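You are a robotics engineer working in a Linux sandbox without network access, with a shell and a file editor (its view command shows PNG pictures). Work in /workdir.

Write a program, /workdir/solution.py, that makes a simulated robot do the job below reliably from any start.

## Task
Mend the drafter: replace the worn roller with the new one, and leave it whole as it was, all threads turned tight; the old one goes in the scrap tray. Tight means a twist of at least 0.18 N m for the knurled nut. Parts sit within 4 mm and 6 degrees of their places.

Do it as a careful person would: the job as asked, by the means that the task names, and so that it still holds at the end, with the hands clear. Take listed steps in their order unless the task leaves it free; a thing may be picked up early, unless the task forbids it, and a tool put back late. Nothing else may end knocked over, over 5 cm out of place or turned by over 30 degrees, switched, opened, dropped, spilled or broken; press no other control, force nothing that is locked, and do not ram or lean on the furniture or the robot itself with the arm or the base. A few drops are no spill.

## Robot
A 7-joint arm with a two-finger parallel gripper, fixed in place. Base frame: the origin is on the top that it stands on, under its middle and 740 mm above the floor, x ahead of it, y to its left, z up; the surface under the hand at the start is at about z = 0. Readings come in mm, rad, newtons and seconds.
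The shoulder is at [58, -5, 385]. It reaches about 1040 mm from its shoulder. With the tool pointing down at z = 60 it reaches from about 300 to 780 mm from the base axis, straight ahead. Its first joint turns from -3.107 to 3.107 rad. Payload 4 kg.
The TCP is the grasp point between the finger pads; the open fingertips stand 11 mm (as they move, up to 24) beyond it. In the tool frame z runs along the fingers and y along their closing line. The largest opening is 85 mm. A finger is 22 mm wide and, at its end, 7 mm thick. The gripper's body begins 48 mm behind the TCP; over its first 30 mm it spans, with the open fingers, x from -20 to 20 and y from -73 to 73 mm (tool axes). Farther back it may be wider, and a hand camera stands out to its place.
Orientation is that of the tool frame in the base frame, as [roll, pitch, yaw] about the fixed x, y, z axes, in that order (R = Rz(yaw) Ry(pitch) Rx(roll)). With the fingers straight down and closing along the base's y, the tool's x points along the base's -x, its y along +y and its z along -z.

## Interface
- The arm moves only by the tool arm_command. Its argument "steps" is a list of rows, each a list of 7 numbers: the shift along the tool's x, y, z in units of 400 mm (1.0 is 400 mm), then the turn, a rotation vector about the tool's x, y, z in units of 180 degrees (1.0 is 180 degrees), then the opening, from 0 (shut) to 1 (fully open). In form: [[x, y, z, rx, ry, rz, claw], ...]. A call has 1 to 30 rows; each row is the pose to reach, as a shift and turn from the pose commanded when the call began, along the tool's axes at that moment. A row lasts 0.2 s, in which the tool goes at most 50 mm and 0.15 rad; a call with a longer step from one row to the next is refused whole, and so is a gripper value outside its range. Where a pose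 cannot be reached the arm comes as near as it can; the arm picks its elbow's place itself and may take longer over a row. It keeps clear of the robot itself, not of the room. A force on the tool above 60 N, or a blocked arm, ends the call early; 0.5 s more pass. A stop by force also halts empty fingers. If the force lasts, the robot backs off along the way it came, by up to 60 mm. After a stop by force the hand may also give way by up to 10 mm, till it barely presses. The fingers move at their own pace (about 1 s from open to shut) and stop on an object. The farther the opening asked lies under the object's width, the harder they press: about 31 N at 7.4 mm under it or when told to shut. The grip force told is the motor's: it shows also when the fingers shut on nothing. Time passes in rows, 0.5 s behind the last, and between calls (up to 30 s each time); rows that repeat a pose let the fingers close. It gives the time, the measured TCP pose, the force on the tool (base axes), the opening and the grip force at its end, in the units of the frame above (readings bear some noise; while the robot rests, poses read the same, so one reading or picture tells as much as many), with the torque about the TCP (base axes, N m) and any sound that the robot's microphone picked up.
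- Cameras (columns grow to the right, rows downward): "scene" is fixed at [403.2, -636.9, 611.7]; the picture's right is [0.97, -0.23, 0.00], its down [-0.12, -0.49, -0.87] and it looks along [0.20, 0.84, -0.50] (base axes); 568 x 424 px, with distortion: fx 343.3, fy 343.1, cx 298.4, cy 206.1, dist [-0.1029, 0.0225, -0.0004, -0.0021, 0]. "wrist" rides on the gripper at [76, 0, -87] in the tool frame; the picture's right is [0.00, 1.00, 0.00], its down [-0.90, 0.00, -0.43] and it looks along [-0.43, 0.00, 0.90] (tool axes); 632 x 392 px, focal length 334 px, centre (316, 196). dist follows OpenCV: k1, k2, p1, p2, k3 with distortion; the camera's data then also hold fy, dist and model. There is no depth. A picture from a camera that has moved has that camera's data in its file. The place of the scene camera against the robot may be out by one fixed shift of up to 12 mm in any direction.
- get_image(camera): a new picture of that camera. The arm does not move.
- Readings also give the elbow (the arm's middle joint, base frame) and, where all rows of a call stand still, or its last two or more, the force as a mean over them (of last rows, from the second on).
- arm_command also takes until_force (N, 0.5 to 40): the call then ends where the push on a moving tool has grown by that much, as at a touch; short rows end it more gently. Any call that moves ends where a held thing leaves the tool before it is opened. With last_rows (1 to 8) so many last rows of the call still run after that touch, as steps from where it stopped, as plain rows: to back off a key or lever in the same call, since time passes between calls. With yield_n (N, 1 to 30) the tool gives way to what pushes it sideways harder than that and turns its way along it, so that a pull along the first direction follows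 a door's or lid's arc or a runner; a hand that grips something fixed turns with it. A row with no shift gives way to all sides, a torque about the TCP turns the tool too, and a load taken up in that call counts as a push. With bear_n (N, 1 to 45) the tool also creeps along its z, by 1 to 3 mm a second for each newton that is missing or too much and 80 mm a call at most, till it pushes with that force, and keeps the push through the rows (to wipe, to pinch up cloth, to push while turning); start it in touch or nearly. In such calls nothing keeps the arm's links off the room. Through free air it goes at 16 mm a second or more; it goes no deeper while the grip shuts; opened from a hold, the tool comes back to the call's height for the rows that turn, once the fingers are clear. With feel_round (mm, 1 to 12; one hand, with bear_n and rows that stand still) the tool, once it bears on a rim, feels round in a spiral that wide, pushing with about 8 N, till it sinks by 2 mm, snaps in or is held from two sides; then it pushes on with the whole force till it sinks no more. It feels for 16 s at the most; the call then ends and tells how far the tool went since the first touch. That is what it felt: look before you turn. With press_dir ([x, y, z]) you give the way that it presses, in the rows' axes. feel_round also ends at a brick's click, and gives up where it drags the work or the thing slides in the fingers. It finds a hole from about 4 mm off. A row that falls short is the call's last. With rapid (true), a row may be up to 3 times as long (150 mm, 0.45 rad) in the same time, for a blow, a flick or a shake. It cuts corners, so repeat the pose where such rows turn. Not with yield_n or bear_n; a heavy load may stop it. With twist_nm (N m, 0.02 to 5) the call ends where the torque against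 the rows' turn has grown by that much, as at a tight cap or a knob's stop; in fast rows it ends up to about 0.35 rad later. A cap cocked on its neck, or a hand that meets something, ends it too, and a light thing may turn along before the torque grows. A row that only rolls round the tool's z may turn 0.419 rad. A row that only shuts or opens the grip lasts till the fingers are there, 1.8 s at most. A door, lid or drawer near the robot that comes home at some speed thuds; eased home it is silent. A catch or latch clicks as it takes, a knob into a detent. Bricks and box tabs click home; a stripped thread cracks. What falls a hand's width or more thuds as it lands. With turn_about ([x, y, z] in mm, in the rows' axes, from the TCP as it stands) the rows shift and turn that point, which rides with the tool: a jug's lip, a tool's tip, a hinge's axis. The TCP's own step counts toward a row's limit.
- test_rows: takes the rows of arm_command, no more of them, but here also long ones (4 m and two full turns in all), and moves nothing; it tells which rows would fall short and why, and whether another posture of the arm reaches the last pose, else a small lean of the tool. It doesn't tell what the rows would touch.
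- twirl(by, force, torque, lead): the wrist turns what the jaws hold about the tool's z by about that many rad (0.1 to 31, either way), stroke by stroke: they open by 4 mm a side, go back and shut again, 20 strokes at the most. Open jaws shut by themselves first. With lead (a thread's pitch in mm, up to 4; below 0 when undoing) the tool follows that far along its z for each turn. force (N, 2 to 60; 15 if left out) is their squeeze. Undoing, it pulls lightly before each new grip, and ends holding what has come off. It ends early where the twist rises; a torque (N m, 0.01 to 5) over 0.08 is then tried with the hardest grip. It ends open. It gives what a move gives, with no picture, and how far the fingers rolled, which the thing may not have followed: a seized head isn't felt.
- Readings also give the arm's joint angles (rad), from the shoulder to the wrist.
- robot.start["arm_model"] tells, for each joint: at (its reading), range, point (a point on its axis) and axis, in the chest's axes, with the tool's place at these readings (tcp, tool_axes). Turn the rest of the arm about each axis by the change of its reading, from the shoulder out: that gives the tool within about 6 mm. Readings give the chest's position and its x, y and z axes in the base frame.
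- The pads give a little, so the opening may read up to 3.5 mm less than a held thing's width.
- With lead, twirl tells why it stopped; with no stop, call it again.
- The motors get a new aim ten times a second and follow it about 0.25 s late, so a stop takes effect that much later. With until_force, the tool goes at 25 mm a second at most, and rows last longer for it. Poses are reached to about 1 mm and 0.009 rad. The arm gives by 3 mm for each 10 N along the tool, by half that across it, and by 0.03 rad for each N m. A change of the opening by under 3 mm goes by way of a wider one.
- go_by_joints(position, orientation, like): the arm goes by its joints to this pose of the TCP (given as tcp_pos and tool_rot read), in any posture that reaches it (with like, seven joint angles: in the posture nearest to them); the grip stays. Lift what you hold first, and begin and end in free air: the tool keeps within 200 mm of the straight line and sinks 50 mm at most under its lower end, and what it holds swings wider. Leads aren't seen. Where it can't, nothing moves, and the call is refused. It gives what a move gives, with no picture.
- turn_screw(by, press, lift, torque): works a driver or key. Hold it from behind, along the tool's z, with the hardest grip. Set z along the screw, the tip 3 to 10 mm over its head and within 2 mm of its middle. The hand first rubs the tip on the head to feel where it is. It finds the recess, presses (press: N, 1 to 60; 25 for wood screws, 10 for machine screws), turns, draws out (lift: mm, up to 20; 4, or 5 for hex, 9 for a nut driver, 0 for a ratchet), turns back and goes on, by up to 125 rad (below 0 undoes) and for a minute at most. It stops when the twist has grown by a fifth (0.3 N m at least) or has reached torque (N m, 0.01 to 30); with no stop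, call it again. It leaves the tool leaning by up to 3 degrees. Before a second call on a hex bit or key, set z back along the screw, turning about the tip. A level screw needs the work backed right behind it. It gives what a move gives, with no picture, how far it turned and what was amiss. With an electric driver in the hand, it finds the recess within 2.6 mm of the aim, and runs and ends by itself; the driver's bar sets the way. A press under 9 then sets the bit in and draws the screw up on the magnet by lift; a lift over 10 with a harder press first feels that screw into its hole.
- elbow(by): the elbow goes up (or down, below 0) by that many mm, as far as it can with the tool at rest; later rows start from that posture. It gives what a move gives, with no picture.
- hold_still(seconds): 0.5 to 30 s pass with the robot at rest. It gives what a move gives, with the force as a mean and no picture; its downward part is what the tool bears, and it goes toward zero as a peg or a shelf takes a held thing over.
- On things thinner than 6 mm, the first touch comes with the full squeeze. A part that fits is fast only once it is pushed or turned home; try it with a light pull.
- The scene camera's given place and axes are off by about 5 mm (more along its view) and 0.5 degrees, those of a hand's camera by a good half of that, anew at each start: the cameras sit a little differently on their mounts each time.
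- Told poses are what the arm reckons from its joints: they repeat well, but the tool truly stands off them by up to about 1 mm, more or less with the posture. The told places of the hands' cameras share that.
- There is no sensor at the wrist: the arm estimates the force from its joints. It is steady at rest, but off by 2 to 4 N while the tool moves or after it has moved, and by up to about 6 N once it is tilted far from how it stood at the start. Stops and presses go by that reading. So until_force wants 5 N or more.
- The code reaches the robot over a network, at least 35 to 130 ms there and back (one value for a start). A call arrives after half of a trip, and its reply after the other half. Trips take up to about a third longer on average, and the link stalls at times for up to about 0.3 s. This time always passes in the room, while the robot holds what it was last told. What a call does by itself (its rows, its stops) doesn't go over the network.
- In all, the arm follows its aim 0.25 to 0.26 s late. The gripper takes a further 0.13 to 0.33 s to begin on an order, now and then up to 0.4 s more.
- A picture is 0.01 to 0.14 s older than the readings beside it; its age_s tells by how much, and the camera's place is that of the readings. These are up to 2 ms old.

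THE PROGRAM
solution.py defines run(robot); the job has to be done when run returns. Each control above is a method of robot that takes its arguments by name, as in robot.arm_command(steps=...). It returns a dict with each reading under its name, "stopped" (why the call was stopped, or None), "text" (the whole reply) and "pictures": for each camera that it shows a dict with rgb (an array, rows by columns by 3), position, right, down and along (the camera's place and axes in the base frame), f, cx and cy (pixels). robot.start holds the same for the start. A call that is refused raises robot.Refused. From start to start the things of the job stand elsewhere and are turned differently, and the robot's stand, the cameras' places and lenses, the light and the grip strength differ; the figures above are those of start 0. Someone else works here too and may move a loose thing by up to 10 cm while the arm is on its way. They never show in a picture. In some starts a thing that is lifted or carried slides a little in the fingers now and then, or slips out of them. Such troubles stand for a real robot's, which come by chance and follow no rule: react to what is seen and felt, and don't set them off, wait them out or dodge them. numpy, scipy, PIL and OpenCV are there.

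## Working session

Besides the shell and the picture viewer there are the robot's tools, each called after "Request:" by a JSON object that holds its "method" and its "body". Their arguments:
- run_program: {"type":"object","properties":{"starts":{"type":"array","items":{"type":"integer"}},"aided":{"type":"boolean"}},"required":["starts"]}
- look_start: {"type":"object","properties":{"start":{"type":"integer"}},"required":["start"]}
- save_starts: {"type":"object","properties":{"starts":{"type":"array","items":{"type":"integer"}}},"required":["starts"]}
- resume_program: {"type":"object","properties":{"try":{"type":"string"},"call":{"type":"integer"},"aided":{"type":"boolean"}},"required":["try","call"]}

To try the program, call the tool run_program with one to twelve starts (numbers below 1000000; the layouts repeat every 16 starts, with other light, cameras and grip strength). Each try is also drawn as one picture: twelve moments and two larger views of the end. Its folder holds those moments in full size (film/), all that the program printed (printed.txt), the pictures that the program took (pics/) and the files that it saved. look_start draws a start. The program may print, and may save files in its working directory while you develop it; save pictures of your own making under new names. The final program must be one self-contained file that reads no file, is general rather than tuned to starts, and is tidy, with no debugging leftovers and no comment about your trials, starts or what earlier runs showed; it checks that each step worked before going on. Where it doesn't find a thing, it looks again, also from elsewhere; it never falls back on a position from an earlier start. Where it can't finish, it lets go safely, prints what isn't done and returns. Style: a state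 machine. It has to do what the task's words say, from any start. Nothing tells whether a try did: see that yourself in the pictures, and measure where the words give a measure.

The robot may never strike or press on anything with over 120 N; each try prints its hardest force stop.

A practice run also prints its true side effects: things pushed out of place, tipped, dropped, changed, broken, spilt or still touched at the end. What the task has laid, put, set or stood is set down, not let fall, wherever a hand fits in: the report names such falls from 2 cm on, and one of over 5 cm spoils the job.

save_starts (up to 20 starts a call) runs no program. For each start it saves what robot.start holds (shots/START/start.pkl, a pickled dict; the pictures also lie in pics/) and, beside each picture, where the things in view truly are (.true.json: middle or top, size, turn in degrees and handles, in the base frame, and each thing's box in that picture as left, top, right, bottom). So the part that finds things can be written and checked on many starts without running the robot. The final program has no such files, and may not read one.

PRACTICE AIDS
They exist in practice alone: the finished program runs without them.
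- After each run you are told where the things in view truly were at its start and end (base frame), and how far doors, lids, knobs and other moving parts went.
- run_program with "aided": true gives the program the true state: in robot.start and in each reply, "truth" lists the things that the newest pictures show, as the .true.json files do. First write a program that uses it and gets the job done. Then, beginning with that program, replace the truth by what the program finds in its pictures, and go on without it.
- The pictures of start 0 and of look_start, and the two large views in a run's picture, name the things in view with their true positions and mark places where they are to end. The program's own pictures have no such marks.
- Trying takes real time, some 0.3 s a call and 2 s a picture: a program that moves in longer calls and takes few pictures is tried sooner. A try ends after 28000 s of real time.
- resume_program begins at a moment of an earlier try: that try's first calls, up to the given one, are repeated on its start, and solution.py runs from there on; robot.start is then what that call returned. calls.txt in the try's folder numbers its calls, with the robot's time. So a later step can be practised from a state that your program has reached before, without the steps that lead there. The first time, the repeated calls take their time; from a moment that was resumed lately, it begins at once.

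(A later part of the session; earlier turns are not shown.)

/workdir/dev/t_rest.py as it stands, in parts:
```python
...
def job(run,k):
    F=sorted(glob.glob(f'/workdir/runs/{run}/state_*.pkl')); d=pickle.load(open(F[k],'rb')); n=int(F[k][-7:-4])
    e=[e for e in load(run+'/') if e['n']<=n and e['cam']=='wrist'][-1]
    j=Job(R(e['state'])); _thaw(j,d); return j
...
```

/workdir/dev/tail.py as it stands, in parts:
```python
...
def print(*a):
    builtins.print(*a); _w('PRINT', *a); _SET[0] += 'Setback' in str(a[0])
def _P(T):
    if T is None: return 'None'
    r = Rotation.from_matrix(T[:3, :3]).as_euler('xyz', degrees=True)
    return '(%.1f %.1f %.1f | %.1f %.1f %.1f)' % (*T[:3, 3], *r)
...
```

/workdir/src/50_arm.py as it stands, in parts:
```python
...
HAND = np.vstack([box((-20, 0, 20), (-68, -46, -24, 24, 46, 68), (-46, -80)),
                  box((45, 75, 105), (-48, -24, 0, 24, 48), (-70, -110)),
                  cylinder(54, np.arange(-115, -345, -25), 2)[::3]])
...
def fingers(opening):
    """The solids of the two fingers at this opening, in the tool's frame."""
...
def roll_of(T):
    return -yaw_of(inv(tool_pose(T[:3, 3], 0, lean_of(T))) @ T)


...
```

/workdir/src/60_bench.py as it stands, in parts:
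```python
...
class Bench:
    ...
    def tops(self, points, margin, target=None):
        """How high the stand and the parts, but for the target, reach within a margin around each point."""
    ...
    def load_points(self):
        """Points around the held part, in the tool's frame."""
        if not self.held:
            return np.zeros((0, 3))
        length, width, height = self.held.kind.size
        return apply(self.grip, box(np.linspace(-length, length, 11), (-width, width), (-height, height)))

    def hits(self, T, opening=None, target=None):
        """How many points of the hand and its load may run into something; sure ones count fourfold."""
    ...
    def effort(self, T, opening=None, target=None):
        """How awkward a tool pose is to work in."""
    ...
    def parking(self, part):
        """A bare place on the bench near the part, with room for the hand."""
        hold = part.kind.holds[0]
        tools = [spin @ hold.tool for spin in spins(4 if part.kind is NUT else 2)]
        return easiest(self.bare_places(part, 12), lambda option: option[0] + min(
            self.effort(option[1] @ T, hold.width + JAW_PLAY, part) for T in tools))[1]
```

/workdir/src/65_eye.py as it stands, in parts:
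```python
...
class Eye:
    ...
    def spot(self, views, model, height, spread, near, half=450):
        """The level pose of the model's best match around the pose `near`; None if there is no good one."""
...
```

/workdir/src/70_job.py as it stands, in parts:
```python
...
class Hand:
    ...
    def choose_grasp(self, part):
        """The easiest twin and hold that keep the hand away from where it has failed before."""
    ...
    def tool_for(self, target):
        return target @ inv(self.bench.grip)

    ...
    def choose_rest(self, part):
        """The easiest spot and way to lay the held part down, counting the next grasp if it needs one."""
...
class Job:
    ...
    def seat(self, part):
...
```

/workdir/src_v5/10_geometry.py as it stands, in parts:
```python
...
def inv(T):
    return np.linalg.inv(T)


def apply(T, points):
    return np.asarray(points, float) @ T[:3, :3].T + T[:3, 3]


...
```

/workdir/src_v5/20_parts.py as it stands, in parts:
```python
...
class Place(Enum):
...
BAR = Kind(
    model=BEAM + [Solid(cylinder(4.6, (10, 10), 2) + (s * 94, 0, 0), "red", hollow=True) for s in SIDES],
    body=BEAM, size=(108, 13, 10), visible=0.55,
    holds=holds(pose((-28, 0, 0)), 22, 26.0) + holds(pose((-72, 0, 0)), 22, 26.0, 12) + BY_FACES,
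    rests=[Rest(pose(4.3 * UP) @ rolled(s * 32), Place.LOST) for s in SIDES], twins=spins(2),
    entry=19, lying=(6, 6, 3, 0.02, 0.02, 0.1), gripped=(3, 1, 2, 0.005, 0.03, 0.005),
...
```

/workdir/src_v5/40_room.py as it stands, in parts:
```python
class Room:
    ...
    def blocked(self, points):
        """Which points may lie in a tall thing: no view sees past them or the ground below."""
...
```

```bash
cd /workdir && cat src/60_bench.py src/65_eye.py
```

```text
# ---------------------------------------------------------------- the workplace

LOW_THINGS = 45.0  # over the tray, the spare roller's cradle and all that lies on the bench
CARRY_GAP = 15.0


class Part:
    """A part of the drafter: its seat on the stand, and the pose T where it was last known."""

    def __init__(self, name, kind, seat, place=Place.SEATED):
        self.name, self.kind, self.seat, self.place = name, kind, seat, place
        self.T = self.spot = None
        self.lift, self.tight = 0.0, False


def easiest(options, cost):
    costs = [cost(option) for option in options]
    if not costs or min(costs) == np.inf:
        raise Setback("the place is out of reach")
    return options[int(np.argmin(costs))]


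class Bench:
    """Knows where the stand, the tray and the parts are, and gets the hand about among them."""

    def __init__(self, arm):
        self.arm = arm
        self.stand = self.tray = self.room = None
        self.parts, self.spurned = [], []
        self.held, self.grip, self.grip_width = None, np.eye(4), 0.0

    # -- where things are

    def seated(self):
        return assembly([(part.kind, raised(part.seat, part.lift))
                         for part in self.parts if part.place is Place.SEATED])

    @property
    def held_upright(self):
        return self.grip[2, 2] < -0.88

    def placed(self):
        return [part for part in self.parts if part is not self.held and part.place is not Place.LOST]

    @staticmethod
    def solids(parts):
        return [apply(part.T, solid.points) for part in parts for solid in part.kind.model]

    def load(self, tool):
        """The solids of the held part at this tool pose."""
        return [apply(tool @ self.grip, solid.points) for solid in self.held.kind.model] if self.held else []

    def set_stand(self, T):
        self.stand = T
        for part in self.parts:
            if part.place is Place.SEATED:
                part.T = T @ raised(part.seat, part.lift)

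    def set_lift(self, nut, lift):
        nut.lift = float(np.clip(lift, 0, THREAD))
        self.set_stand(self.stand)

    def in_tray(self, part):
        return (np.abs((inv(self.tray) @ part.T)[:3, 3]) < (60, 45, 25)).all()

    @staticmethod
    def on_spot(part):
        off = inv(part.spot) @ part.T
        return off[2, 2] > 0.99 and (np.abs(off[:3, 3]) < (10, 10, 3)).all()

    def place_of(self, part):
        """What a part's pose says about its state."""
        off = inv(self.stand @ part.seat) @ part.T
        x, y, z = off[:3, 3]
        if part.kind is NUT:
            seated = np.hypot(x, y) < 4 and -3 < z < THREAD + 3 and off[2, 2] > 0.98
        else:
            seated = abs(x) < 5 and abs(y) < 3.5 and abs(z) < 3 and abs(off[0, 0]) > 0.998 and off[2, 2] > 0.98
        if seated:
            return Place.SEATED
        if part.kind is WORN_ROLLER and self.in_tray(part):
            return Place.SCRAPPED
        if part.kind is NEW_ROLLER:
            ready = tilt_of(part.T) < 0.2 and part.T[2, 3] < 30
        else:
            ready = part.kind is not WORN_ROLLER and part.spot is not None and self.on_spot(part)
        return Place.PARKED if ready else Place.ASTRAY

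    # -- moving about

    def tops(self, points, margin, target=None):
        """How high the stand and the parts, but for the target, reach within a margin around each point."""
        heights = np.full(len(points), -np.inf)
        things = [(part.T, part.kind.body) for part in self.placed() if part is not target]
        for frame, solids in [(self.stand, FRAME)] + things:
            unturned = level((0, 0, 0), -yaw_of(frame))
            flat = apply(unturned, points)[:, :2]
            for solid in solids:
                corners = apply(unturned @ frame, solid.points)
                low, high = corners.min(axis=0), corners.max(axis=0)
                over = ((flat > low[:2] - margin) & (flat < high[:2] + margin)).all(axis=1)
                heights[over] = np.maximum(heights[over], high[2])
        return heights

    def load_points(self):
        """Points around the held part, in the tool's frame."""
        if not self.held:
            return np.zeros((0, 3))
        length, width, height = self.held.kind.size
        return apply(self.grip, box(np.linspace(-length, length, 11), (-width, width), (-height, height)))

    def hits(self, T, opening=None, target=None):
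        """How many points of the hand and its load may run into something; sure ones count fourfold."""
        hand = apply(T, HAND)
        tips = apply(T, np.vstack(fingers(self.arm.width if opening is None else opening)))
        hand_hits = hand[:, 2] < np.maximum(self.tops(hand, 7, target), 0) + 4
        tip_hits = tips[:, 2] < np.maximum(self.tops(tips, 0.5, target), -1)
        low = (hand[:, 2] < LOW_THINGS) & self.room.cluttered(hand)
        tall = self.room.blocked(np.vstack([hand, tips[2::9], apply(T, self.load_points())]))
        return 4 * (hand_hits.sum() + tip_hits.sum()) + low.sum() + tall.sum()

    def effort(self, T, opening=None, target=None):
        """How awkward a tool pose is to work in."""
        if T[2, 2] > -0.45 or not (in_reach(T) and in_reach(backed(T, 40))):
            return np.inf
        roll = roll_of(T)
        if abs(roll) > ROLL_LIMIT or against_forearm(raised(T, TRAVEL_HEIGHT - T[2, 3]))[0] < -0.4:
            return np.inf
        stretched = max(0.0, 0.55 + against_forearm(T)[2])  # a straight wrist is apt to flip over
        return (2.5 * self.hits(T, opening, target) + tilt_of(T) * (6 + 60 * stretched)
                + max(0.0, abs(roll) - 1.6) + 0.1 * abs(roll - self.arm.roll))

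    def clear_height(self, T):
        """The least height of this tool pose at which the hand and its load pass over what lies there."""
        points = apply(T, np.vstack([HAND, self.load_points(), *fingers(self.arm.width)]))
        floor = np.maximum(self.tops(points, 20) + CARRY_GAP, LOW_THINGS)
        return T[2, 3] + (floor - points[:, 2]).max()

    def obstructed(self, poses):
        hits = [self.hits(T) for T in poses] if self.room else [0]
        return max(hits) > max(hits[0], hits[-1])

    def travel(self, goal, height=TRAVEL_HEIGHT):
        """Brings the tool over the goal at this height, by a way that is clear."""
        goal = brought_in(raised(goal, height - goal[2, 3]))
        self.arm.untwist()
        self.arm.rise_to(min(height, SAFE_HEIGHT))
        if self.obstructed([self.arm.tool] + self.arm.path(goal)):
            self.arm.rise_to(SAFE_HEIGHT)
            self.arm.move(straightened(goal, max(height, SAFE_HEIGHT)))
        self.arm.move(goal)

    def carry(self, goal):
        """Brings the load to the goal or over it, no higher than the things on the way call for."""
        arm = self.arm
        arm.untwist()
        poses = [arm.tool] + arm.path(raised(goal, arm.tool[2, 3] - goal[2, 3]), 20.0)
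        needs = np.array([self.clear_height(T) for T in poses])
        needs[-1] = max(needs[-1], goal[2, 3])
        rows = np.arange(len(poses))
        heights = (needs - 20 * np.abs(rows - rows[:, None])).max(axis=1)
        poses = [brought_in(raised(T, height - T[2, 3])) for T, height in zip(poses, heights)]
        if self.obstructed(poses):
            self.travel(goal, max(TRAVEL_HEIGHT, heights.max()))
            poses = poses[-1:]
        arm.go(arm.path(poses[0]) + poses[1:])

    def bare_places(self, part, spacing):
        """Poses so far apart in which the part has room on the bench, as (cost, pose), best first."""
        length, width, height = part.kind.size
        taken = self.solids([other for other in self.placed() if other is not part]) + self.spurned
        taken += [apply(self.stand, FRAME[0].points), apply(self.tray, TRAY[0].points)]
        taken += [apply(other.spot, solid.points) for other in self.parts for solid in other.kind.body
                  if other is not part and other.spot is not None]
        clearance, plan = self.room.clearance(taken), self.room.plan
        step = int(spacing / plan.cell)
        places = plan.xy[::step, ::step].reshape(-1, 2)
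        places = places[np.abs(radius(places.T) - 485) < 195]
        away = np.linalg.norm(places - part.T[:2, 3], axis=1)
        options = []
        for yaw in np.arange(0, np.pi, np.pi / 18 if length > width else np.pi):
            spine = places[:, None] + np.outer(np.linspace(-1, 1, 13) * (length - width), unit(yaw)[:2])
            margin = sample(clearance, (spine - plan.xy[0, 0]) / plan.cell).min(axis=1) - width
            costs = 0.2 * np.maximum(0, 40 - margin) + 0.01 * away
            options += [(costs[k], level((*places[k], height), yaw))
                        for k in np.argsort(costs)[:80] if margin[k] > 10]
        return sorted(options, key=lambda option: option[0])[:80]

    def parking(self, part):
        """A bare place on the bench near the part, with room for the hand."""
        hold = part.kind.holds[0]
        tools = [spin @ hold.tool for spin in spins(4 if part.kind is NUT else 2)]
        return easiest(self.bare_places(part, 12), lambda option: option[0] + min(
            self.effort(option[1] @ T, hold.width + JAW_PLAY, part) for T in tools))[1]


# ---------------------------------------------------------------- looking

class Eye:
    """Takes pictures and keeps what the bench knows up to date."""

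    def __init__(self, robot, arm, bench):
        self.robot, self.arm, self.bench = robot, arm, bench
        self.grey, self.mount = None, np.eye(4)

    # -- pictures

    def picture(self, camera):
        return self.robot.get_image(camera=camera)["pictures"][camera]

    def look(self):
        view = View(self.picture("wrist"), self.grey)
        view.camera = view.camera @ self.mount
        hand = [apply(self.arm.tool, solid) for solid in fingers(self.arm.width)]
        return view.without(hand, 3 if self.bench.room else 12)

    def rolls(self):
        return sorted((1.57, 0.0, -1.57), reverse=bool(self.arm.roll > 0))

    def look_around(self, place):
        """Yields views of a place from high above, in three directions."""
        if not self.bench.held:
            self.arm.opening = FULL_OPENING
        for roll in self.rolls():
            self.bench.travel(lookout(place, roll), SURVEY_HEIGHT)
            yield self.look()

    def look_closely(self, place):
        """Yields views of a place from as low as the hand has room, in three directions."""
        for roll in self.rolls():
            for height in (max(TRAVEL_HEIGHT, place[2] + 120), 260, SAFE_HEIGHT):
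                tool = brought_in(tool_pose(np.r_[place[:2], height], roll))
                if not self.bench.hits(tool):
                    break
            self.bench.travel(tool, height)
            yield self.look()

    def alone(self, view, thing, body):
        """The view without the load and the known things of the same colour as this one."""
        bench, colour = self.bench, body[0].colour
        solids = bench.solids([part for part in bench.placed()
                               if part is not thing and part.kind.body[0].colour == colour])
        if thing is not None and colour == TRAY[0].colour:
            solids.append(apply(bench.tray, TRAY[0].points))
        return view.without(solids + bench.load(self.arm.tool))

    # -- finding things

    def matches(self, plan, views, model, heights, heading):
        """Scores and poses where the model's colours show, best first, leaving out the leaflet's pictures."""
        room = self.bench.room
        found = [(score, T) for height in heights for score, T in plan.search(views, model, height, heading)
                 if score > 0.3 and not (room and room.blocked(T[None, :3, 3])[0])]
        found.sort(key=lambda match: -match[0])
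        return [match for k, match in enumerate(found) if all(flat_gap(match[1], T) > 25 for _, T in found[:k])]

    def spot(self, views, model, height, spread, near, half=450):
        """The level pose of the model's best match around the pose `near`; None if there is no good one."""
        best, found = 0.6, None
        for score, guess in self.matches(Plan(near[:3, 3], half), views, model, [height], yaw_of(near)):
            fit = Fit(views, model, guess, spread)
            if score + 0.5 * fit.quality > best:
                best, found = score + 0.5 * fit.quality, fit.T if fit.quality > 0.2 else guess
        return found

    def spot_stand(self, views, near):
        return self.spot(views, self.bench.seated() if self.bench.parts else WHOLE, 0.0, STANDING, near, 400)

    def spot_tray(self, views, near):
        return self.spot([self.alone(view, None, TRAY) for view in views], TRAY, 0.0, STANDING, near)

    def likely_places(self, model, height, last):
        """Yields where to look for a thing: where it was, where the fixed camera shows it, all round."""
        heading = 0.0
        if last is not None:
            heading = yaw_of(last)
            yield last
        scene = View(self.picture("scene"))
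        for _, T in self.matches(Plan(SHOULDER, 860, 4.0), [scene], model, [height], heading)[:2]:
            yield T
        middle = azimuth((self.arm.tool if self.bench.stand is None else self.bench.stand)[:3, 3])
        for turn in (0.0, 0.7, -0.7):
            yield level(SHOULDER + 520 * unit(middle + turn), heading)

    def hunt(self, name, model, last, spot):
        """Looks from one place after another till spot(views, near) finds the thing."""
        for near in self.likely_places(model, 0.0, last):
            for view in self.look_around(near[:3, 3]):
                T = spot([view], near)
                if T is not None:
                    return T
        raise Setback(f"the {name} is nowhere to be seen")

    def find_tray(self):
        self.bench.tray = self.hunt("tray", TRAY, self.bench.tray, self.spot_tray)

    def find(self, part):
        """Searches for a part that may lie anywhere and anyhow, and tells whether it was found."""
        bench, kind = self.bench, part.kind
        heights = kind.size[2] + np.array([3, 45, 85])
        for near in self.likely_places(kind.model, heights[0], part.T):
            wide = [self.alone(view, part, kind.body) for view in self.look_around(near[:3, 3])]
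            for _, guess in self.matches(Plan(near[:3, 3], 400), wide, kind.model, heights, yaw_of(near))[:2]:
                close = [self.alone(view, part, kind.body) for view in self.look_closely(guess[:3, 3])]
                score, T = settle(close, kind, guess)
                if score > max(0.42, kind.visible):
                    part.T = T
                    part.place = bench.place_of(part)
                    if part.place is Place.PARKED and kind is not NEW_ROLLER:
                        part.T = level((*T[:2, 3], kind.size[2]), yaw_of(T))
                    bench.set_stand(bench.stand)
                    return True
        return False

    # -- checking things from close by

    def shows(self, view, part):
        least = part.kind.visible * (0.6 if part.place is Place.ASTRAY else 1.0)
        return agreement(self.alone(view, part, part.kind.body), part.T, part.kind.body) > least

    def sight(self, part):
        """Updates the part's pose. If it is not where it should be, it counts as lost."""
        view, kind = self.look(), part.kind
        if part.place is Place.SEATED:
            self.check_stand(view)
        views = [self.alone(view, part, kind.body)]
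        if part.place is Place.SEATED and kind is NUT:
            seat = self.bench.stand @ part.seat
            self.bench.set_lift(part, Fit(views, kind.model, raised(seat, THREAD / 2), ON_STUD).T[2, 3] - seat[2, 3])
        if part.place is Place.PARKED:
            part.T = Fit(views, kind.model, part.T, kind.lying, 24).T
        if not self.shows(view, part):
            part.place = Place.LOST
            raise Setback(f"the {part.name} is not where it should be")

    def check_stand(self, view):
        """Updates the stand's pose. If it is not there, finds it anew."""
        bench = self.bench
        fit = Fit([view.without(bench.load(self.arm.tool))], bench.seated(), bench.stand, NUDGED)
        if fit.quality < 0.35:
            bench.set_stand(self.hunt("drafter", bench.seated(), bench.stand, self.spot_stand))
            raise Setback("the drafter was not where it had been")
        bench.set_stand(fit.T)

    def check_tray(self):
        """Updates the tray's pose. If it is not there, finds it anew."""
        view = self.alone(self.look(), None, TRAY)
        T = Fit([view], TRAY, self.bench.tray, STANDING, 24).T
        if agreement(view, T, TRAY) < 0.8:
            self.find_tray()
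            raise Setback("the tray was not where it had been")
        self.bench.tray = T

    def check_grip(self, view):
        """Updates the held part's pose in the hand, where it may have slid."""
        bench, kind = self.bench, self.bench.held.kind
        if abs(self.arm.width - bench.grip_width) > WIDTH_PLAY:
            raise Setback(f"the {bench.held.name} is not between the fingers")
        fits = {slide: Fit([view], kind.model, raised(self.arm.tool @ bench.grip, -slide), kind.gripped, 24)
                for slide in (0, 3, 6, 9)}
        fit = fits[max(fits, key=lambda slide: fits[slide].quality - 0.012 * slide)]
        if fit.quality > 0.4:
            bench.grip = inv(self.arm.tool) @ fit.T

    # -- the first look round

    def survey(self):
        """Finds the stand and its worn roller, calibrates the hand's camera and maps the bench."""
        bench = self.bench
        bench.room, bench.parts = None, []
        self.arm.rise_to(SURVEY_HEIGHT)
        self.arm.opening = FULL_OPENING
        stand = self.find_stand()
        wide = list(self.look_around(stand[:3, 3]))
        stand = Fit(wide, WHOLE, stand, STANDING, 12, MOUNT_ERROR).T
        bench.parts = self.list_parts(wide, stand)
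        close = []
        for roll in self.rolls()[::2]:
            bench.travel(tool_pose((stand @ bench.parts[-2].seat)[:3, 3], roll), 145)
            close.append(self.look())
        fit = Fit(wide + close, bench.seated(), stand, STANDING, 12, MOUNT_ERROR)
        if fit.quality < 0.5:
            raise Setback("the views of the drafter don't agree")
        self.mount = self.mount @ fit.mount
        for view in wide:
            view.camera = view.camera @ fit.mount
        bench.set_stand(fit.T)
        bench.room = Room(wide, bench.stand)
        return wide

    def find_stand(self):
        for near in self.likely_places(WHOLE, 0.0, None):
            self.arm.unfold(lookout(near[:3, 3], 1.57))
            view = self.look()
            stand = self.spot_stand([view], near)
            if stand is not None:
                self.grey = view.grey
                return level((*stand[:2, 3], 0), yaw_of(stand))
        raise Setback("the drafter is nowhere to be seen")

    @staticmethod
    def list_parts(views, stand):
        """The rollers, the weighting arm and the nuts; the roller that is not teal is the worn one."""
        teal = [np.mean([sample(view.likeness("teal"), view.project(apply(stand @ seat, COT_TOPS))) for view in views])
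                for seat in ROLLER_SEATS]
        if min(teal) > 0.5 * np.median(teal):
            raise Setback("no roller looks worn")
        rollers = [Part("worn roller", WORN_ROLLER, seat) if share == min(teal) else Part("roller", NEW_ROLLER, seat)
                   for share, seat in zip(teal, ROLLER_SEATS)]
        seats = sorted(NUT_SEATS, key=lambda seat: radius((stand @ seat)[:3, 3]))
        return rollers + [Part("weighting arm", BAR, BAR_SEAT), Part("near nut", NUT, seats[0]),
                          Part("far nut", NUT, seats[1])]
```

```bash
cd /workdir && cat src/30_view.py src/32_shape.py src/35_search.py src/40_room.py
```

```text
# ---------------------------------------------------------------- pictures

# Hue of each material against the bench top: (log red/green, log blue/green), tolerance.
HUES = {
    "teal": ((-0.75, 0.04), (0.45, 0.35)),
    "red": ((0.80, -0.07), (0.38, 0.27)),
    "gold": ((0.20, -0.75), (0.26, 0.48)),
    "brown": ((0.33, -0.17), (0.19, 0.21)),
}
# Mix of red, green and blue that drops most at the rim of each material.
CONTRASTS = {
    "teal": (-1.0, 0.5, 0.5),
    "red": (1.0, -1.0, 0.0),
    "gold": (0.0, 1.0, -1.0),
    "brown": (1.0, -0.5, -0.5),
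    "dark": (-0.6, 0.0, -0.2),
}
BRASS = (235, 195, 95)


def bench_colour(rgb):
    """The commonest greyish colour of a picture, which is that of the bench top."""
    pixels = cv2.blur(rgb, (5, 5))[::4, ::4].reshape(-1, 3).astype(float) + 4
    hue = np.log(pixels[:, [0, 2]] / pixels[:, [1]])
    keep = (pixels[:, 1] > 65) & (pixels.max(1) < 235) & (np.abs(hue - (0.02, -0.11)) < 0.16).all(1)
    if keep.sum() < 100:
        return np.array([122.0, 120.0, 108.0])
    for reach in (0.08, 0.05, 0.04):
        near = keep & (np.abs(hue - np.median(hue[keep], axis=0)) < reach).all(1)
        keep = near if near.sum() > 50 else keep
    return np.median(pixels[keep], axis=0)


def hue_of(rgb):
    log = np.log(cv2.GaussianBlur(rgb, (0, 0), 0.8))
    return log[..., [0, 2]] - log[..., [1]]


def glare(rgb, hue):
    """Where brass mirrors a lamp: bright and pale yellow, or white in a yellow rim."""
    yellow = (hue[..., 1] < -0.12) & (hue[..., 0] < 0.35)
    bright = rgb[..., :2].min(axis=2)
    _, areas = cv2.connectedComponents(cv2.dilate((bright > 240).astype(np.uint8), patch(9)))
    share = np.bincount(areas.ravel(), yellow.ravel()) / np.maximum(np.bincount(areas.ravel()), 1)
    return ((bright > 195) & yellow) | ((bright > 240) & (share[areas] > 0.1))


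def camera_pose(picture):
    T = pose(picture["position"])
    axes = np.array([picture["right"], picture["down"], picture["along"]], float).T
    T[:3, :3] = Rotation.from_matrix(axes).as_matrix()
    return T


class View:
    """One picture, white-balanced on the bench top, with its camera."""

    def __init__(self, picture, grey=None):
        rgb = picture["rgb"]
        self.grey = grey = bench_colour(rgb) if grey is None else grey
        self.rgb = (rgb.astype(np.float32) + 4) * (grey.mean() / grey).astype(np.float32)
        self.size = np.array(rgb.shape[1::-1])
        self.camera = camera_pose(picture)
        self.focal = np.array([picture["f"], picture.get("fy") or picture["f"]])
        self.centre = np.array([picture["cx"], picture["cy"]])
        self.dist = picture.get("dist")
        self.clear = np.ones(rgb.shape[:2], np.uint8)
        self.light = np.log(cv2.GaussianBlur(self.rgb, (0, 0), 0.8)).mean(axis=2)
        self.rgb[glare(rgb, hue_of(self.rgb))] = BRASS
        self.hue = hue_of(self.rgb)
        self.maps = {}

    def pixels(self, local):
        """Pixels of points given in the camera's frame."""
        xy = local[:, :2] / np.maximum(local[:, 2:], 5.0)
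        if self.dist is not None:
            r2 = np.minimum((xy ** 2).sum(1, keepdims=True), 2.0)
            xy = xy * (1 + self.dist[0] * r2 + self.dist[1] * r2 ** 2)
        return xy * self.focal + self.centre

    def project(self, points):
        return self.pixels(apply(inv(self.camera), points))

    def without(self, solids, margin=3):
        """The same view, in which what these solids (base frame) cover is not to be trusted."""
        cover = np.zeros_like(self.clear)
        for solid in solids:
            cv2.fillConvexPoly(cover, cv2.convexHull(np.round(self.project(solid)).astype(np.int32)), 1)
        view = copy.copy(self)
        view.clear = self.clear & (1 - cv2.dilate(cover, patch(2 * margin + 1)))
        return view

    def likeness(self, colour):
        """From 0 to 1, how much each pixel has the material's hue."""
        if colour not in self.maps:
            middle, tolerance = np.array(HUES[colour], np.float32)
            off = np.linalg.norm((self.hue - middle) / tolerance, axis=2)
            self.maps[colour] = np.clip(2.5 * (1.2 - off), 0, 1)
        return self.maps[colour]

    def contrast(self, colour):
        key = colour, "contrast"
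        if key not in self.maps:
            mix = self.rgb @ np.array(CONTRASTS[colour], np.float32)
            self.maps[key] = cv2.GaussianBlur(mix, (0, 0), 0.8)
        return self.maps[key]


def patch(size):
    return np.ones((size, size), np.uint8)


def sample(image, uv):
    uv = np.asarray(uv, np.float32)
    grid = uv if uv.ndim == 3 else uv[:, None]
    values = cv2.remap(image, grid[..., 0], grid[..., 1], cv2.INTER_LINEAR)
    return values if uv.ndim == 3 else values[:, 0]


# ---------------------------------------------------------------- fitting a model to pictures

def outline(view, T, model):
    """Points on the visible outline of each solid: (colour, model points, outward normals)."""
    clear = view.clear.copy()
    for solid in reversed(model):
        uv = view.project(apply(T, solid.points))
        ring = cv2.convexHull(uv.astype(np.float32), returnPoints=False)[:, 0]
        if solid.colour and len(ring) > 2:
            ring = np.append(ring, ring[0])
            sides = np.diff(uv[ring], axis=0)
            arc = np.r_[0, np.cumsum(np.linalg.norm(sides, axis=1) + 1e-9)]
            at = np.arange(1.0, arc[-1], np.clip(arc[-1] / 80, 2.0, 8.0))[:2000]
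            k = np.searchsorted(arc, at) - 1
            share = ((at - arc[k]) / (arc[k + 1] - arc[k]))[:, None]
            points = solid.points[ring[k]] * (1 - share) + solid.points[ring[k + 1]] * share
            normals = sides[k, ::-1] * (1, -1) / (arc[k + 1] - arc[k])[:, None]
            if len(at):
                here = view.project(apply(T, points))
                seen = (sample(clear, here) > 0) & (here > 3).all(1) & (here < view.size - 4).all(1)
                seen &= (points - solid.points.mean(0)) @ T[2, :3] > solid.above
                if seen.any():
                    yield solid.colour, points[seen], normals[seen] * (-1 if solid.hollow else 1)
        if not solid.hollow:
            hull = cv2.convexHull(np.round(uv).astype(np.int32))
            cv2.fillConvexPoly(clear, hull, 0)
            cv2.polylines(clear, [hull], True, 0, 5)


def find_rim(view, colour, uv, normals, reach):
    """How far along each normal the material ends (px), and whether it clearly does."""
    steps = np.arange(-reach - 1.5, reach + 1.6, 0.5)
    by_hue = reach > 4 and colour in HUES
    image = view.likeness(colour) if by_hue else view.contrast(colour)
    rays = uv[:, None] + steps[None, :, None] * normals[:, None]
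    profile = sample(image, np.clip(rays, 0, view.size - 1))
    drop = profile[:, :-4] - profile[:, 4:]
    steps = steps[2:-2]
    best = np.argmax(drop * (1 - 0.4 * np.abs(steps) / reach), axis=1)
    rows = np.arange(len(uv))
    for _ in range(2):
        best = np.clip(best, 1, len(steps) - 2)
        best += np.argmax([drop[rows, best + d] for d in (-1, 0, 1)], axis=0) - 1
    inner = np.clip(best, 1, len(steps) - 2)
    before, peak, after = (drop[rows, inner + d] for d in (-1, 0, 1))
    offset = steps[inner] + 0.25 * (before - after) / np.minimum(before - 2 * peak + after, -1e-6)
    return offset, (best == inner) & (peak > (0.25 if by_hue else 6.0))


class Fit:
    """The pose T at which a model's outline lies best on the rims in some views.

    spread tells how far T may lie from the guess, as shifts (mm) and turns (rad) in its own
    axes. With mount_spread, the camera's error on its mount is found as well. quality is the
    share of the visible outline that lies on a rim.
    """

    def __init__(self, views, model, guess, spread, reach=12, mount_spread=(FIXED,) * 6):
        scale = np.r_[spread, mount_spread].astype(float)
        x = np.zeros(12)
        self.quality = 0.0
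        for r in [r for r in (24, 24, 12, 12, 6, 6) if r <= reach] + [3, 3, 2, 2]:
            self.T, self.mount = guess @ pose(x[:3], x[3:6]), pose(x[6:9], x[9:])
            slopes, offsets, total = self.measure(views, model, r)
            if len(offsets) < 12:
                self.quality = 0.0
                return
            slopes, step = slopes * scale, np.zeros(12)
            for cut in (r, r / 2, r / 3, r / 4):
                weight = 1 / (1 + ((offsets - slopes @ step) / cut) ** 2) ** 2 / max(1.0, r / 3) ** 2
                weighted = slopes.T * weight
                step = np.linalg.solve(weighted @ slopes + np.eye(12), weighted @ offsets - x / scale)
            x += step * scale
            self.quality = np.sum(np.abs(offsets - slopes @ step) < 1.0) / total
        self.T, self.mount = guess @ pose(x[:3], x[3:6]), pose(x[6:9], x[9:])

    def measure(self, views, model, reach):
        slopes, offsets, total = [np.zeros((0, 12))], [np.zeros(0)], 0
        for view in views:
            to_camera = inv(view.camera @ self.mount) @ self.T
            for colour, points, normals in outline(view, view.camera @ to_camera, model):
                local = apply(to_camera, points)
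                offset, good = find_rim(view, colour, view.pixels(local), normals, reach)
                slope = normals * view.focal / local[:, 2:]
                slope = np.c_[slope, -(slope * local[:, :2]).sum(1) / local[:, 2]]
                own = slope @ to_camera[:3, :3]
                slopes.append(np.c_[own, np.cross(points, own), -slope, -np.cross(local, slope)][good])
                offsets.append(offset[good])
                total += len(points)
        return np.vstack(slopes), np.concatenate(offsets), total


def agreement(view, T, body):
    """Up to 1: how well these solids at this pose are filled with their colour and it ends around them."""
    local = [apply(inv(view.camera) @ T, solid.points) for solid in body]
    shapes = [view.pixels(points) for points in local]
    rim = int(np.clip(5 * view.focal[0] / max(local[0][0, 2], 1), 3, 10))
    low = np.clip(np.vstack(shapes).min(axis=0) - rim, 0, view.size).astype(int)
    high = np.clip(np.vstack(shapes).max(axis=0) + rim + 1, 0, view.size).astype(int)
    if (high - low).min() < 2:
        return 0.0
    window = np.s_[low[1]:high[1], low[0]:high[0]]
    clear, likeness = view.clear[window], view.likeness(body[0].colour)[window]
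    inside, area = np.zeros(clear.shape, np.uint8), 1.0
    for shape in shapes:
        hull = cv2.convexHull(np.round(16 * (shape - low)).astype(np.int32))
        cv2.fillConvexPoly(inside, hull, 1, shift=4)
        area += cv2.contourArea(hull) / 16 ** 2
    around = (cv2.dilate(inside, patch(2 * rim + 1)) - inside) & clear
    inside &= clear
    seen = min(1.0, 3 * cv2.countNonZero(inside) / area)
    return seen * (cv2.mean(likeness, inside)[0] - cv2.mean(likeness, around)[0])


def faces(view, T):
    """The cosine of the angle under which the view sees the top of a part."""
    camera = apply(inv(T), view.camera[:3, 3])
    return camera[2] / np.linalg.norm(camera)


def shows_collar(views, T):
    """Whether the top of the nut at this pose bears the collar, which belongs underneath."""
    turns, radii = np.linspace(0, 2 * np.pi, 48, endpoint=False), np.arange(6.5, 13.0)
    face = apply(T, [r * unit(turn) + NUT.size[2] * UP for turn in turns for r in radii])
    rays = [sample(view.light, view.project(face)).reshape(len(turns), -1) for view in views if faces(view, T) > 0.6]
    return bool(rays) and np.median(np.abs(np.diff(rays, 2)).max(axis=2)) > 0.08


def right_way_up(views, T):
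    """The evidence that the weighting arm at this pose is plain on top and has its dark saddles below."""
    total = 0.0
    for view in views:
        top = sample(view.likeness("red"), view.project(apply(T, SADDLES + BAR.size[2] * UP))).mean()
        saddles, beside = (sample(view.light, view.project(apply(T, SADDLES + (x, 0, -7)))).mean() for x in (0, 25))
        total += max(0.0, faces(view, T)) * (top - 0.6) + max(0.0, beside - saddles)
    return total


def settle(views, kind, guess):
    """How well the views agree with a part that lies anyhow near the guess, and its pose."""
    def posed(x):
        return level(x[:3], yaw_of(guess) + x[5]) @ pose(turn=(0, x[4], 0)) @ pose(turn=(x[3], 0, 0))

    def score(T):
        return np.mean([agreement(view, T, kind.body) for view in views])

    bounds = [(x - 30, x + 30) for x in guess[:2, 3]] + [(4, 125)] + [(-turn, turn) for turn in kind.askew]
    T = posed(differential_evolution(lambda x: -score(posed(x)), bounds, popsize=12, maxiter=60, tol=0.003,
                                     recombination=0.9, polish=False).x)
    fits = [Fit(views, kind.model, start, kind.fallen) for start in (level(T[:3, 3], yaw_of(T)), T)]
    fit = max(fits, key=lambda fit: fit.quality * (fit.T[2, 2] > -0.1))
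    if fit.quality > 0.6:
        T = fit.T
        if kind is NUT and shows_collar(views, T):
            T = T @ pose(4 * UP) @ DOWN
    if kind is BAR:
        T = max(T, T @ pose(8.5 * UP) @ rolled(180), key=lambda T: right_way_up(views, T))
    return score(T), T


# ---------------------------------------------------------------- searching the bench

class Plan:
    """A square grid on which views are laid together as if seen from straight above."""

    def __init__(self, centre, half, cell=3.0):
        steps = np.arange(-half, half + cell, cell)
        self.cell = cell
        self.xy = np.dstack(np.meshgrid(centre[0] + steps, centre[1] + steps))

    def layer(self, views, image_of, height):
        """The mean of the views' images on a level plane; 0 where none of them sees it."""
        points = np.dstack([self.xy, np.full(self.xy.shape[:2], height)]).reshape(-1, 3)
        total = count = 0
        for view in views:
            uv = view.project(points).reshape(self.xy.shape)
            seen = sample(view.clear, uv).astype(np.float32)
            total, count = total + seen * sample(image_of(view), uv), count + seen
        return total / np.maximum(count, 1)

    def stencil(self, solids, yaw):
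        """A filter that answers 1 to a colour that fills these solids and ends around them."""
        half = int((max(np.hypot(*solid.points[:, :2].T).max() for solid in solids) + 20) / self.cell)
        inside = np.zeros((2 * half + 1,) * 2, np.uint8)
        for solid in solids:
            corners = apply(level((0, 0, 0), yaw), solid.points)[:, :2] / self.cell + half
            cv2.fillConvexPoly(inside, cv2.convexHull(np.round(corners).astype(np.int32)), 1)
        away = cv2.distanceTransform(1 - inside, cv2.DIST_L2, 3) * self.cell
        around = (away > 6) & (away < 18)
        return (inside / inside.sum() - around / around.sum()).astype(np.float32)

    def search(self, views, model, height, heading, count=5):
        """The level poses, within a quarter turn of a heading, where the model's colours match best."""
        layers = []
        for colour in sorted({solid.colour for solid in model} & set(HUES)):
            solids = [solid for solid in model if solid.colour == colour and not solid.hollow]
            middle = height + np.mean([solid.points[:, 2].mean() for solid in solids])
            layers.append((self.layer(views, lambda view: view.likeness(colour), middle), solids))
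        yaws = heading + np.arange(-18, 18) * np.pi / 36
        scores = np.array([np.mean([cv2.filter2D(image, -1, self.stencil(solids, yaw),
                                                 borderType=cv2.BORDER_CONSTANT)
                                    for image, solids in layers], axis=0) for yaw in yaws])
        best, found = scores.max(axis=0), []
        for _ in range(count):
            cell = np.unravel_index(np.argmax(best), best.shape)
            yaw = yaws[np.argmax(scores[:, cell[0], cell[1]])]
            found.append((best[cell], level((*self.xy[cell], height), yaw)))
            best[np.linalg.norm(self.xy - self.xy[cell], axis=2) < 30] = -1
        return found


class Room:
    """Where the bench top is bare and where tall things stand, from views around the stand."""

    def __init__(self, views, stand):
        ring = apply(stand, [(145 * np.cos(a), 110 * np.sin(a), 0) for a in np.arange(0, 6.28, 0.1)])
        bare = {view: self.bare_top(view, ring) for view in views}
        self.tall = {view: self.tall_things(view, bare[view]) for view in views}
        self.plan = Plan(stand[:3, 3], 450)
        self.bare = (self.plan.layer(views, bare.get, 0.0) > 0.6).astype(np.uint8)

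    @staticmethod
    def bare_top(view, ring):
        """The even grey areas that reach up to a ring of points around the stand."""
        light = cv2.GaussianBlur(view.light, (0, 0), 1.0)
        slope = np.hypot(cv2.Sobel(light, -1, 1, 0), cv2.Sobel(light, -1, 0, 1)) / 8
        grey = (np.abs(cv2.blur(view.hue, (5, 5))) < (0.10, 0.11)).all(axis=2) & (view.clear > 0)
        even = grey & (slope < 0.03) & (light > np.median(light[grey]) - 0.6)
        _, areas = cv2.connectedComponents(cv2.erode(even.astype(np.uint8), patch(3)), connectivity=4)
        uv = np.round(view.project(ring)).astype(int)
        uv = uv[((uv >= 0) & (uv < view.size)).all(axis=1)]
        labels, hits = np.unique(areas[uv[:, 1], uv[:, 0]], return_counts=True)
        return cv2.dilate(np.isin(areas, labels[(labels > 0) & (hits >= 3)]).astype(np.float32), patch(5))

    @staticmethod
    def tall_things(view, bare):
        """The pale areas that are not bench: paper, walls and the arm itself."""
        grey = (np.abs(cv2.blur(view.hue, (5, 5))) < 0.16).all(axis=2) & (view.clear > 0)
        pale = grey & (bare == 0) & (view.light > np.median(view.light[grey]))
        pale = cv2.morphologyEx(pale.astype(np.uint8), cv2.MORPH_OPEN, patch(7))
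        pale = cv2.morphologyEx(pale, cv2.MORPH_CLOSE, patch(21))
        for shape in cv2.findContours(pale, cv2.RETR_EXTERNAL, cv2.CHAIN_APPROX_SIMPLE)[0]:
            cv2.fillConvexPoly(pale, cv2.convexHull(shape), int(cv2.contourArea(shape) > 1500))
        return pale

    def blocked(self, points):
        """Which points may lie in a tall thing: no view sees past them or the ground below."""
        both = np.vstack([points, points * (1, 1, 0)])
        seen = free = np.zeros(len(both), bool)
        for view, tall in self.tall.items():
            uv = view.project(both)
            here = sample(view.clear, uv) > 0
            seen, free = seen | here, free | (here & (sample(tall, uv) == 0))
        return seen[len(points):] & ~free.reshape(2, -1).any(axis=0) & (points[:, 2] < TALLEST)

    def cluttered(self, points):
        """Which points are not over the bare bench top."""
        return sample(self.bare, (points[:, :2] - self.plan.xy[0, 0]) / self.plan.cell) == 0

    def clearance(self, taken):
        """For each cell of the plan, the distance to what is not bare or is taken by these solids."""
        bare = self.bare.copy()
        for points in taken:
            corners = np.round((points[:, :2] - self.plan.xy[0, 0]) / self.plan.cell).astype(np.int32)
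            cv2.fillConvexPoly(bare, cv2.convexHull(corners), 0)
        return cv2.distanceTransform(np.pad(bare, 1), cv2.DIST_L2, 3)[1:-1, 1:-1] * self.plan.cell
```

```bash
cd /workdir && cat dev/t_rest.py; echo ------; cat dev/t_215.py; echo ------; cat dev/tail.py; ls runs | tail -30; ls runs/023_start215 | head -50
```

```text
from lib import *
import types,sys
src=open('/workdir/dev/tail.py').read()
exec(src[src.index('def _P(T)'):src.index('class _Proxy')]); exec(src[src.index('def _thaw'):src.index("_wrap(Job, 'next_step'")])
class R:
    Refused=Exception
    def __init__(s,st): s.start=st
def job(run,k):
    F=sorted(glob.glob(f'/workdir/runs/{run}/state_*.pkl')); d=pickle.load(open(F[k],'rb')); n=int(F[k][-7:-4])
    e=[e for e in load(run+'/') if e['n']<=n and e['cam']=='wrist'][-1]
    j=Job(R(e['state'])); _thaw(j,d); return j
if __name__=='__main__':
  for run in ['018_start%d'%s for s in (13,28,57,58,59,60,61,62,63,68,8)]:
    j=job(run,3); b,h=j.bench,j.hand; nut=j.nuts[0]; t0=time.time()
    nut.T=nut.T@DOWN; nut.T[2,3]=8; nut.place=Place.ASTRAY; out=[]
    for step in range(3):
        tw,hold=h.choose_grasp(nut); T=nut.T@tw@hold.tool; h.tried.clear()
        out.append('pick t%.2f b%.2f h%d c%d'%(tilt_of(T),(lambda T:-against_forearm(T)[2])(T),b.hits(T,43.4,nut),hold.cost))
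        b.held,b.grip,b.grip_width=nut,inv(hold.tool),hold.width
        nut.spot,(T,place)=h.choose_rest(nut); G=h.tool_for(T)
        out.append('put t%.2f b%.2f h%d @%.0f,%.0f'%(tilt_of(G),(lambda T:-against_forearm(T)[2])(G),b.hits(G,43.4),*T[:2,3]))
        b.held=None; nut.T=T; nut.place=place
        if place is Place.PARKED: break
    print(run,' | '.join(out),'%.1fs'%(time.time()-t0))
------
from t_rest import *
------


# ======================= development logging =======================
import pickle, traceback, builtins, time as _time
_LOG = []; _SET = [0]; _TMAX = 1900; _SMAX = 9
def _w(*a):
    with open('dbg.txt', 'a') as f: builtins.print(*a, file=f)
def print(*a):
    builtins.print(*a); _w('PRINT', *a); _SET[0] += 'Setback' in str(a[0])
def _P(T):
    if T is None: return 'None'
    r = Rotation.from_matrix(T[:3, :3]).as_euler('xyz', degrees=True)
    return '(%.1f %.1f %.1f | %.1f %.1f %.1f)' % (*T[:3, 3], *r)
class _Proxy:
    def __init__(s, r): s._r = r; s.start = r.start; s.Refused = r.Refused; s.last = r.start; s.n = 0; s.job = None
    def __getattr__(s, name):
        def f(**k):
            o = getattr(s._r, name)(**k); s.n += 1
            if name == 'get_image':
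                pic = o['pictures'][k['camera']]; b = s.job.bench
                _LOG.append(dict(n=s.n, cam=k['camera'], pic={a: v for a, v in pic.items() if a != 'rgb'}, truth=o.get('truth'),
                    state={a: v for a, v in s.last.items() if a not in ('pictures', 'truth')}, grey=s.job.eye.grey, mount=s.job.eye.mount, stand=b.stand, grip=b.grip, held=b.held and b.held.name,
                    parts=[(p.name, p.place.name, p.T, p.seat) for p in b.parts]))
                t = ''
                if o.get('truth') and b.held:
                    L = [x for x in o['truth'] if 'centre' in x and x['name'] != 'drafter stand']
                    x = min(L, key=lambda x: np.linalg.norm(np.array(x['centre']) - (s.job.arm.tool @ b.grip)[:3, 3])) if L else None
                    if x: t = 'true in hand %s %s tilt %s' % (x['name'], apply(inv(s.job.arm.tool), x['centre']).round(1), x.get('tilt'))
                if o.get('truth') and not b.held:
                    t = ' '.join('%s%s t%s' % (x['name'][-3:], [int(c) for c in x['centre']], x['tilt']) for x in o['truth'] if x['name'] in ('knurled nut', 'weighting arm') and x['centre'][2] < 70 and np.linalg.norm(np.array(x['centre'][:2]) - s.job.arm.tool[:2, 3]) < 60)
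                _w(s.n, 'pic', k['camera'], t)
            else:
                s.last = o
                if o['t'] - s.start['t'] > _TMAX or _SET[0] > _SMAX: raise KeyboardInterrupt
                T = pose(o['tcp_pos']); T[:3, :3] = Rotation.from_euler('xyz', o['tool_rot']).as_matrix()
                _w(s.n, name[:5], 't%.0f' % o['t'], 'n%d' % len(k.get('steps', [])), 'uf' * ('until_force' in k), o['tcp_pos'], 'roll %.2f tilt %.3f' % (roll_of(T), tilt_of(T)), 'F', o['wrist_force'], 'M', o['moment'][2], 'w', o['grip_width'], o['grip_force'],
                   o.get('fingers rolled', ''), (o['stopped'] or '')[:60], o.get('heard', ''))
            return o
        return f
def _wrap(cls, name, after):
    old = getattr(cls, name)
    def new(self, *a, **k):
        r = old(self, *a, **k); after(self, r, *a); return r
    setattr(cls, name, new)
_Fit = Fit
class Fit(_Fit):
    def __init__(s, views, model, guess, *a):
        super().__init__(views, model, guess, *a)
        _w('    fit', len(views), 'v', sorted({x.colour for x in model if x.colour}), 'q%.2f' % s.quality, _P(s.T), 'd', _P(inv(guess) @ s.T), _P(s.mount) if len(a) > 2 else '')
_wrap(Eye, 'matches', lambda s, r, *a: _w('    matches', ['%.2f@%.0f,%.0f' % (c, *T[:2, 3]) for c, T in r]))
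_wrap(Eye, 'check_grip', lambda s, r, *a: _w('    grip', _P(s.bench.grip @ DOWN)))
_wrap(Bench, 'parking', lambda s, r, p: _w('    parking', p.name, _P(r)))
_wrap(Eye, 'sight', lambda s, r, p: _w('    sight', p.name, _P(p.T), 'lift %.1f' % p.lift))
_wrap(Hand, 'choose_grasp', lambda s, r, p: _w('    grasp', _P(p.T @ r[0] @ r[1].tool @ DOWN), 'rel', _P(r[1].tool @ DOWN), 'hits', s.bench.hits(p.T @ r[0] @ r[1].tool, r[1].width + JAW_PLAY, p)))
_agreement, _settle, _QUIET = agreement, settle, []
def agreement(v, T, b):
    r = _agreement(v, T, b)
    if not _QUIET: _w('    agree', b[0].colour, '%.2f' % r)
    return r
def settle(v, k, g):
    _QUIET.append(1); r = _settle(v, k, g); _QUIET.pop(); _w('    settle %.2f' % r[0], _P(r[1]), 'guess', _P(g)); return r
_wrap(Hand, 'lower', lambda s, r, t: _w('    lower gap', r, 'off', _P(inv(t) @ s.arm.tool @ s.bench.grip)))
def _step(s, r):
    _w('=====', r[0].name, r[1] and r[1].name, 'call', s.arm.robot.n)
    with open('log.pkl', 'wb') as f: pickle.dump(_LOG, f)
    with open('state_%03d.pkl' % s.arm.robot.n, 'wb') as f: pickle.dump(_freeze(s), f)
def _freeze(j):
    b = j.bench
    room = b.room and dict(bare=b.room.bare, xy=b.room.plan.xy, tall=[({k: x for k, x in v.__dict__.items() if k in ('camera', 'focal', 'centre', 'dist', 'clear', 'size')}, t) for v, t in b.room.tall.items()])
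    return dict(b={k: getattr(b, k) for k in ('stand', 'tray', 'spurned', 'grip', 'grip_width')}, e=(j.eye.grey, j.eye.mount, j.hand.tried), room=room, opening=j.arm.opening, held=b.held and b.held.name,
                parts=[(p.name, p.seat, p.place.name, p.T, p.spot, p.tight, p.lift) for p in b.parts])
def _thaw(j, d):
    b = j.bench; b.__dict__.update(d['b']); j.arm.opening = d['opening']; j.eye.grey, j.eye.mount, _ = d['e']
    for name, seat, place, T, spot, tight, lift in d['parts']:
        kind = NUT if 'nut' in name else BAR if 'arm' in name else WORN_ROLLER if 'worn' in name else NEW_ROLLER
        p = Part(name, kind, seat, Place[place]); p.T, p.spot, p.tight, p.lift = T, spot, tight, lift; b.parts.append(p)
        if name == d['held']: b.held = p
    by = {p.name: p for p in b.parts}
    j.worn, j.rollers, j.bar, j.nuts = by['worn roller'], [p for p in b.parts if p.kind is NEW_ROLLER], by['weighting arm'], [by['near nut'], by['far nut']]
    b.room = Room.__new__(Room); b.room.bare = d['room']['bare']; b.room.plan = Plan((0, 0), 10); b.room.plan.xy = d['room']['xy']; b.room.tall = {}
    for vd, t in d['room']['tall']:
        v = View.__new__(View); v.__dict__.update(vd); b.room.tall[v] = t
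_wrap(Job, 'next_step', _step)
def run(robot):
    p = _Proxy(robot); p.job = Job(p)
    if _RESUME:
        import base64, zlib
        _thaw(p.job, pickle.loads(zlib.decompress(base64.b64decode(_RESUME)))); p.n = _N0
    try: p.job.run()
    except KeyboardInterrupt:
        print('DEV ABORT')
    except Exception:
        _w(traceback.format_exc()); builtins.print(traceback.format_exc()[-600:])
    with open('log.pkl', 'wb') as f: pickle.dump(_LOG, f)
021_start4
021_start60
021_start62
021_start7
021_start8
021_start9
022_start100
022_start101
022_start102
022_start103
022_start104
022_start105
022_start106
022_start107
022_start108
022_start109
022_start110
022_start111
023_start112
023_start113
023_start114
023_start115
023_start118
023_start127
023_start136
023_start151
023_start168
023_start183
023_start198
023_start215
calls.txt
dbg.txt
film
film.png
log.pkl
pics
printed.txt
solution.py
state_000.pkl
state_016.pkl
state_084.pkl
state_092.pkl
state_159.pkl
state_167.pkl
state_182.pkl
state_195.pkl
state_212.pkl
state_234.pkl
state_240.pkl
state_253.pkl
state_265.pkl
state_278.pkl
state_296.pkl
state_309.pkl
state_331.pkl
state_354.pkl
state_378.pkl
state_485.pkl
state_582.pkl
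state_594.pkl
```

```bash
cd /workdir/dev && cat > t_215.py <<'EOF'
from t_rest import *
j=job('023_start215',5); b,h=j.bench,j.hand
for p in b.parts: print(p.name,p.place.name,_P(p.T),_P(p.spot))
bar=j.bar
tw,hold=h.choose_grasp(bar)
bar.T,bar.seat=bar.T@tw,bar.seat@tw
b.held,b.grip,b.grip_width=bar,inv(hold.tool),hold.width
bar.place=Place.HELD
for tw in BAR.twins:
    T=bar.spot@tw; G=h.tool_for(T)
    print(_P(G),h.effort(T),b.hits(G,40),'roll',roll_of(G))
    hand=apply(G,HAND); tips=apply(G,np.vstack(fingers(40)))
    print(' hand',(hand[:,2]<np.maximum(b.tops(hand,7),0)+4).sum(),'tips',(tips[:,2]<np.maximum(b.tops(tips,.5),-1)).sum(),'tall',b.room.blocked(np.vstack([hand,tips[2::9],apply(G,b.load_points())])).sum())
print(h.choose_rest(bar))
print(_P(b.parking(bar)))
EOF
python3 t_215.py; grep -n "parking\|=====" ../runs/023_start215/dbg.txt | head -30
```

```text
1:===== SURVEY None call 0
35:    parking weighting arm (521.5 8.4 10.0 | 0.0 0.0 20.0)
36:    parking near nut (353.5 8.4 8.0 | 0.0 0.0 0.0)
37:    parking far nut (593.5 -39.6 8.0 | 0.0 0.0 0.0)
38:===== UNSCREW near nut call 16
116:===== PARK near nut call 84
134:===== UNSCREW far nut call 92
211:===== PARK far nut call 159
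229:===== PARK weighting arm call 167
258:===== FIND weighting arm call 182
277:===== SCRAP worn roller call 195
307:===== SEAT new roller call 212
353:===== SEAT weighting arm call 234
367:===== FIND weighting arm call 240
386:===== PARK weighting arm call 253
405:===== FIND weighting arm call 265
424:===== PARK weighting arm call 278
454:===== FIND weighting arm call 296
473:===== SEAT weighting arm call 309
519:===== START near nut call 331
567:===== START far nut call 354
616:===== TIGHTEN near nut call 378
738:===== TIGHTEN far nut call 485
850:===== INSPECT None call 582
877:===== DONE None call 594Traceback (most recent call last):
  File "/workdir/dev/t_215.py", line 3, in <module>
    for p in b.parts: print(p.name,p.place.name,_P(p.T),_P(p.spot))
                                                ^^
NameError: name '_P' is not defined. Did you mean: 'UP'?
```

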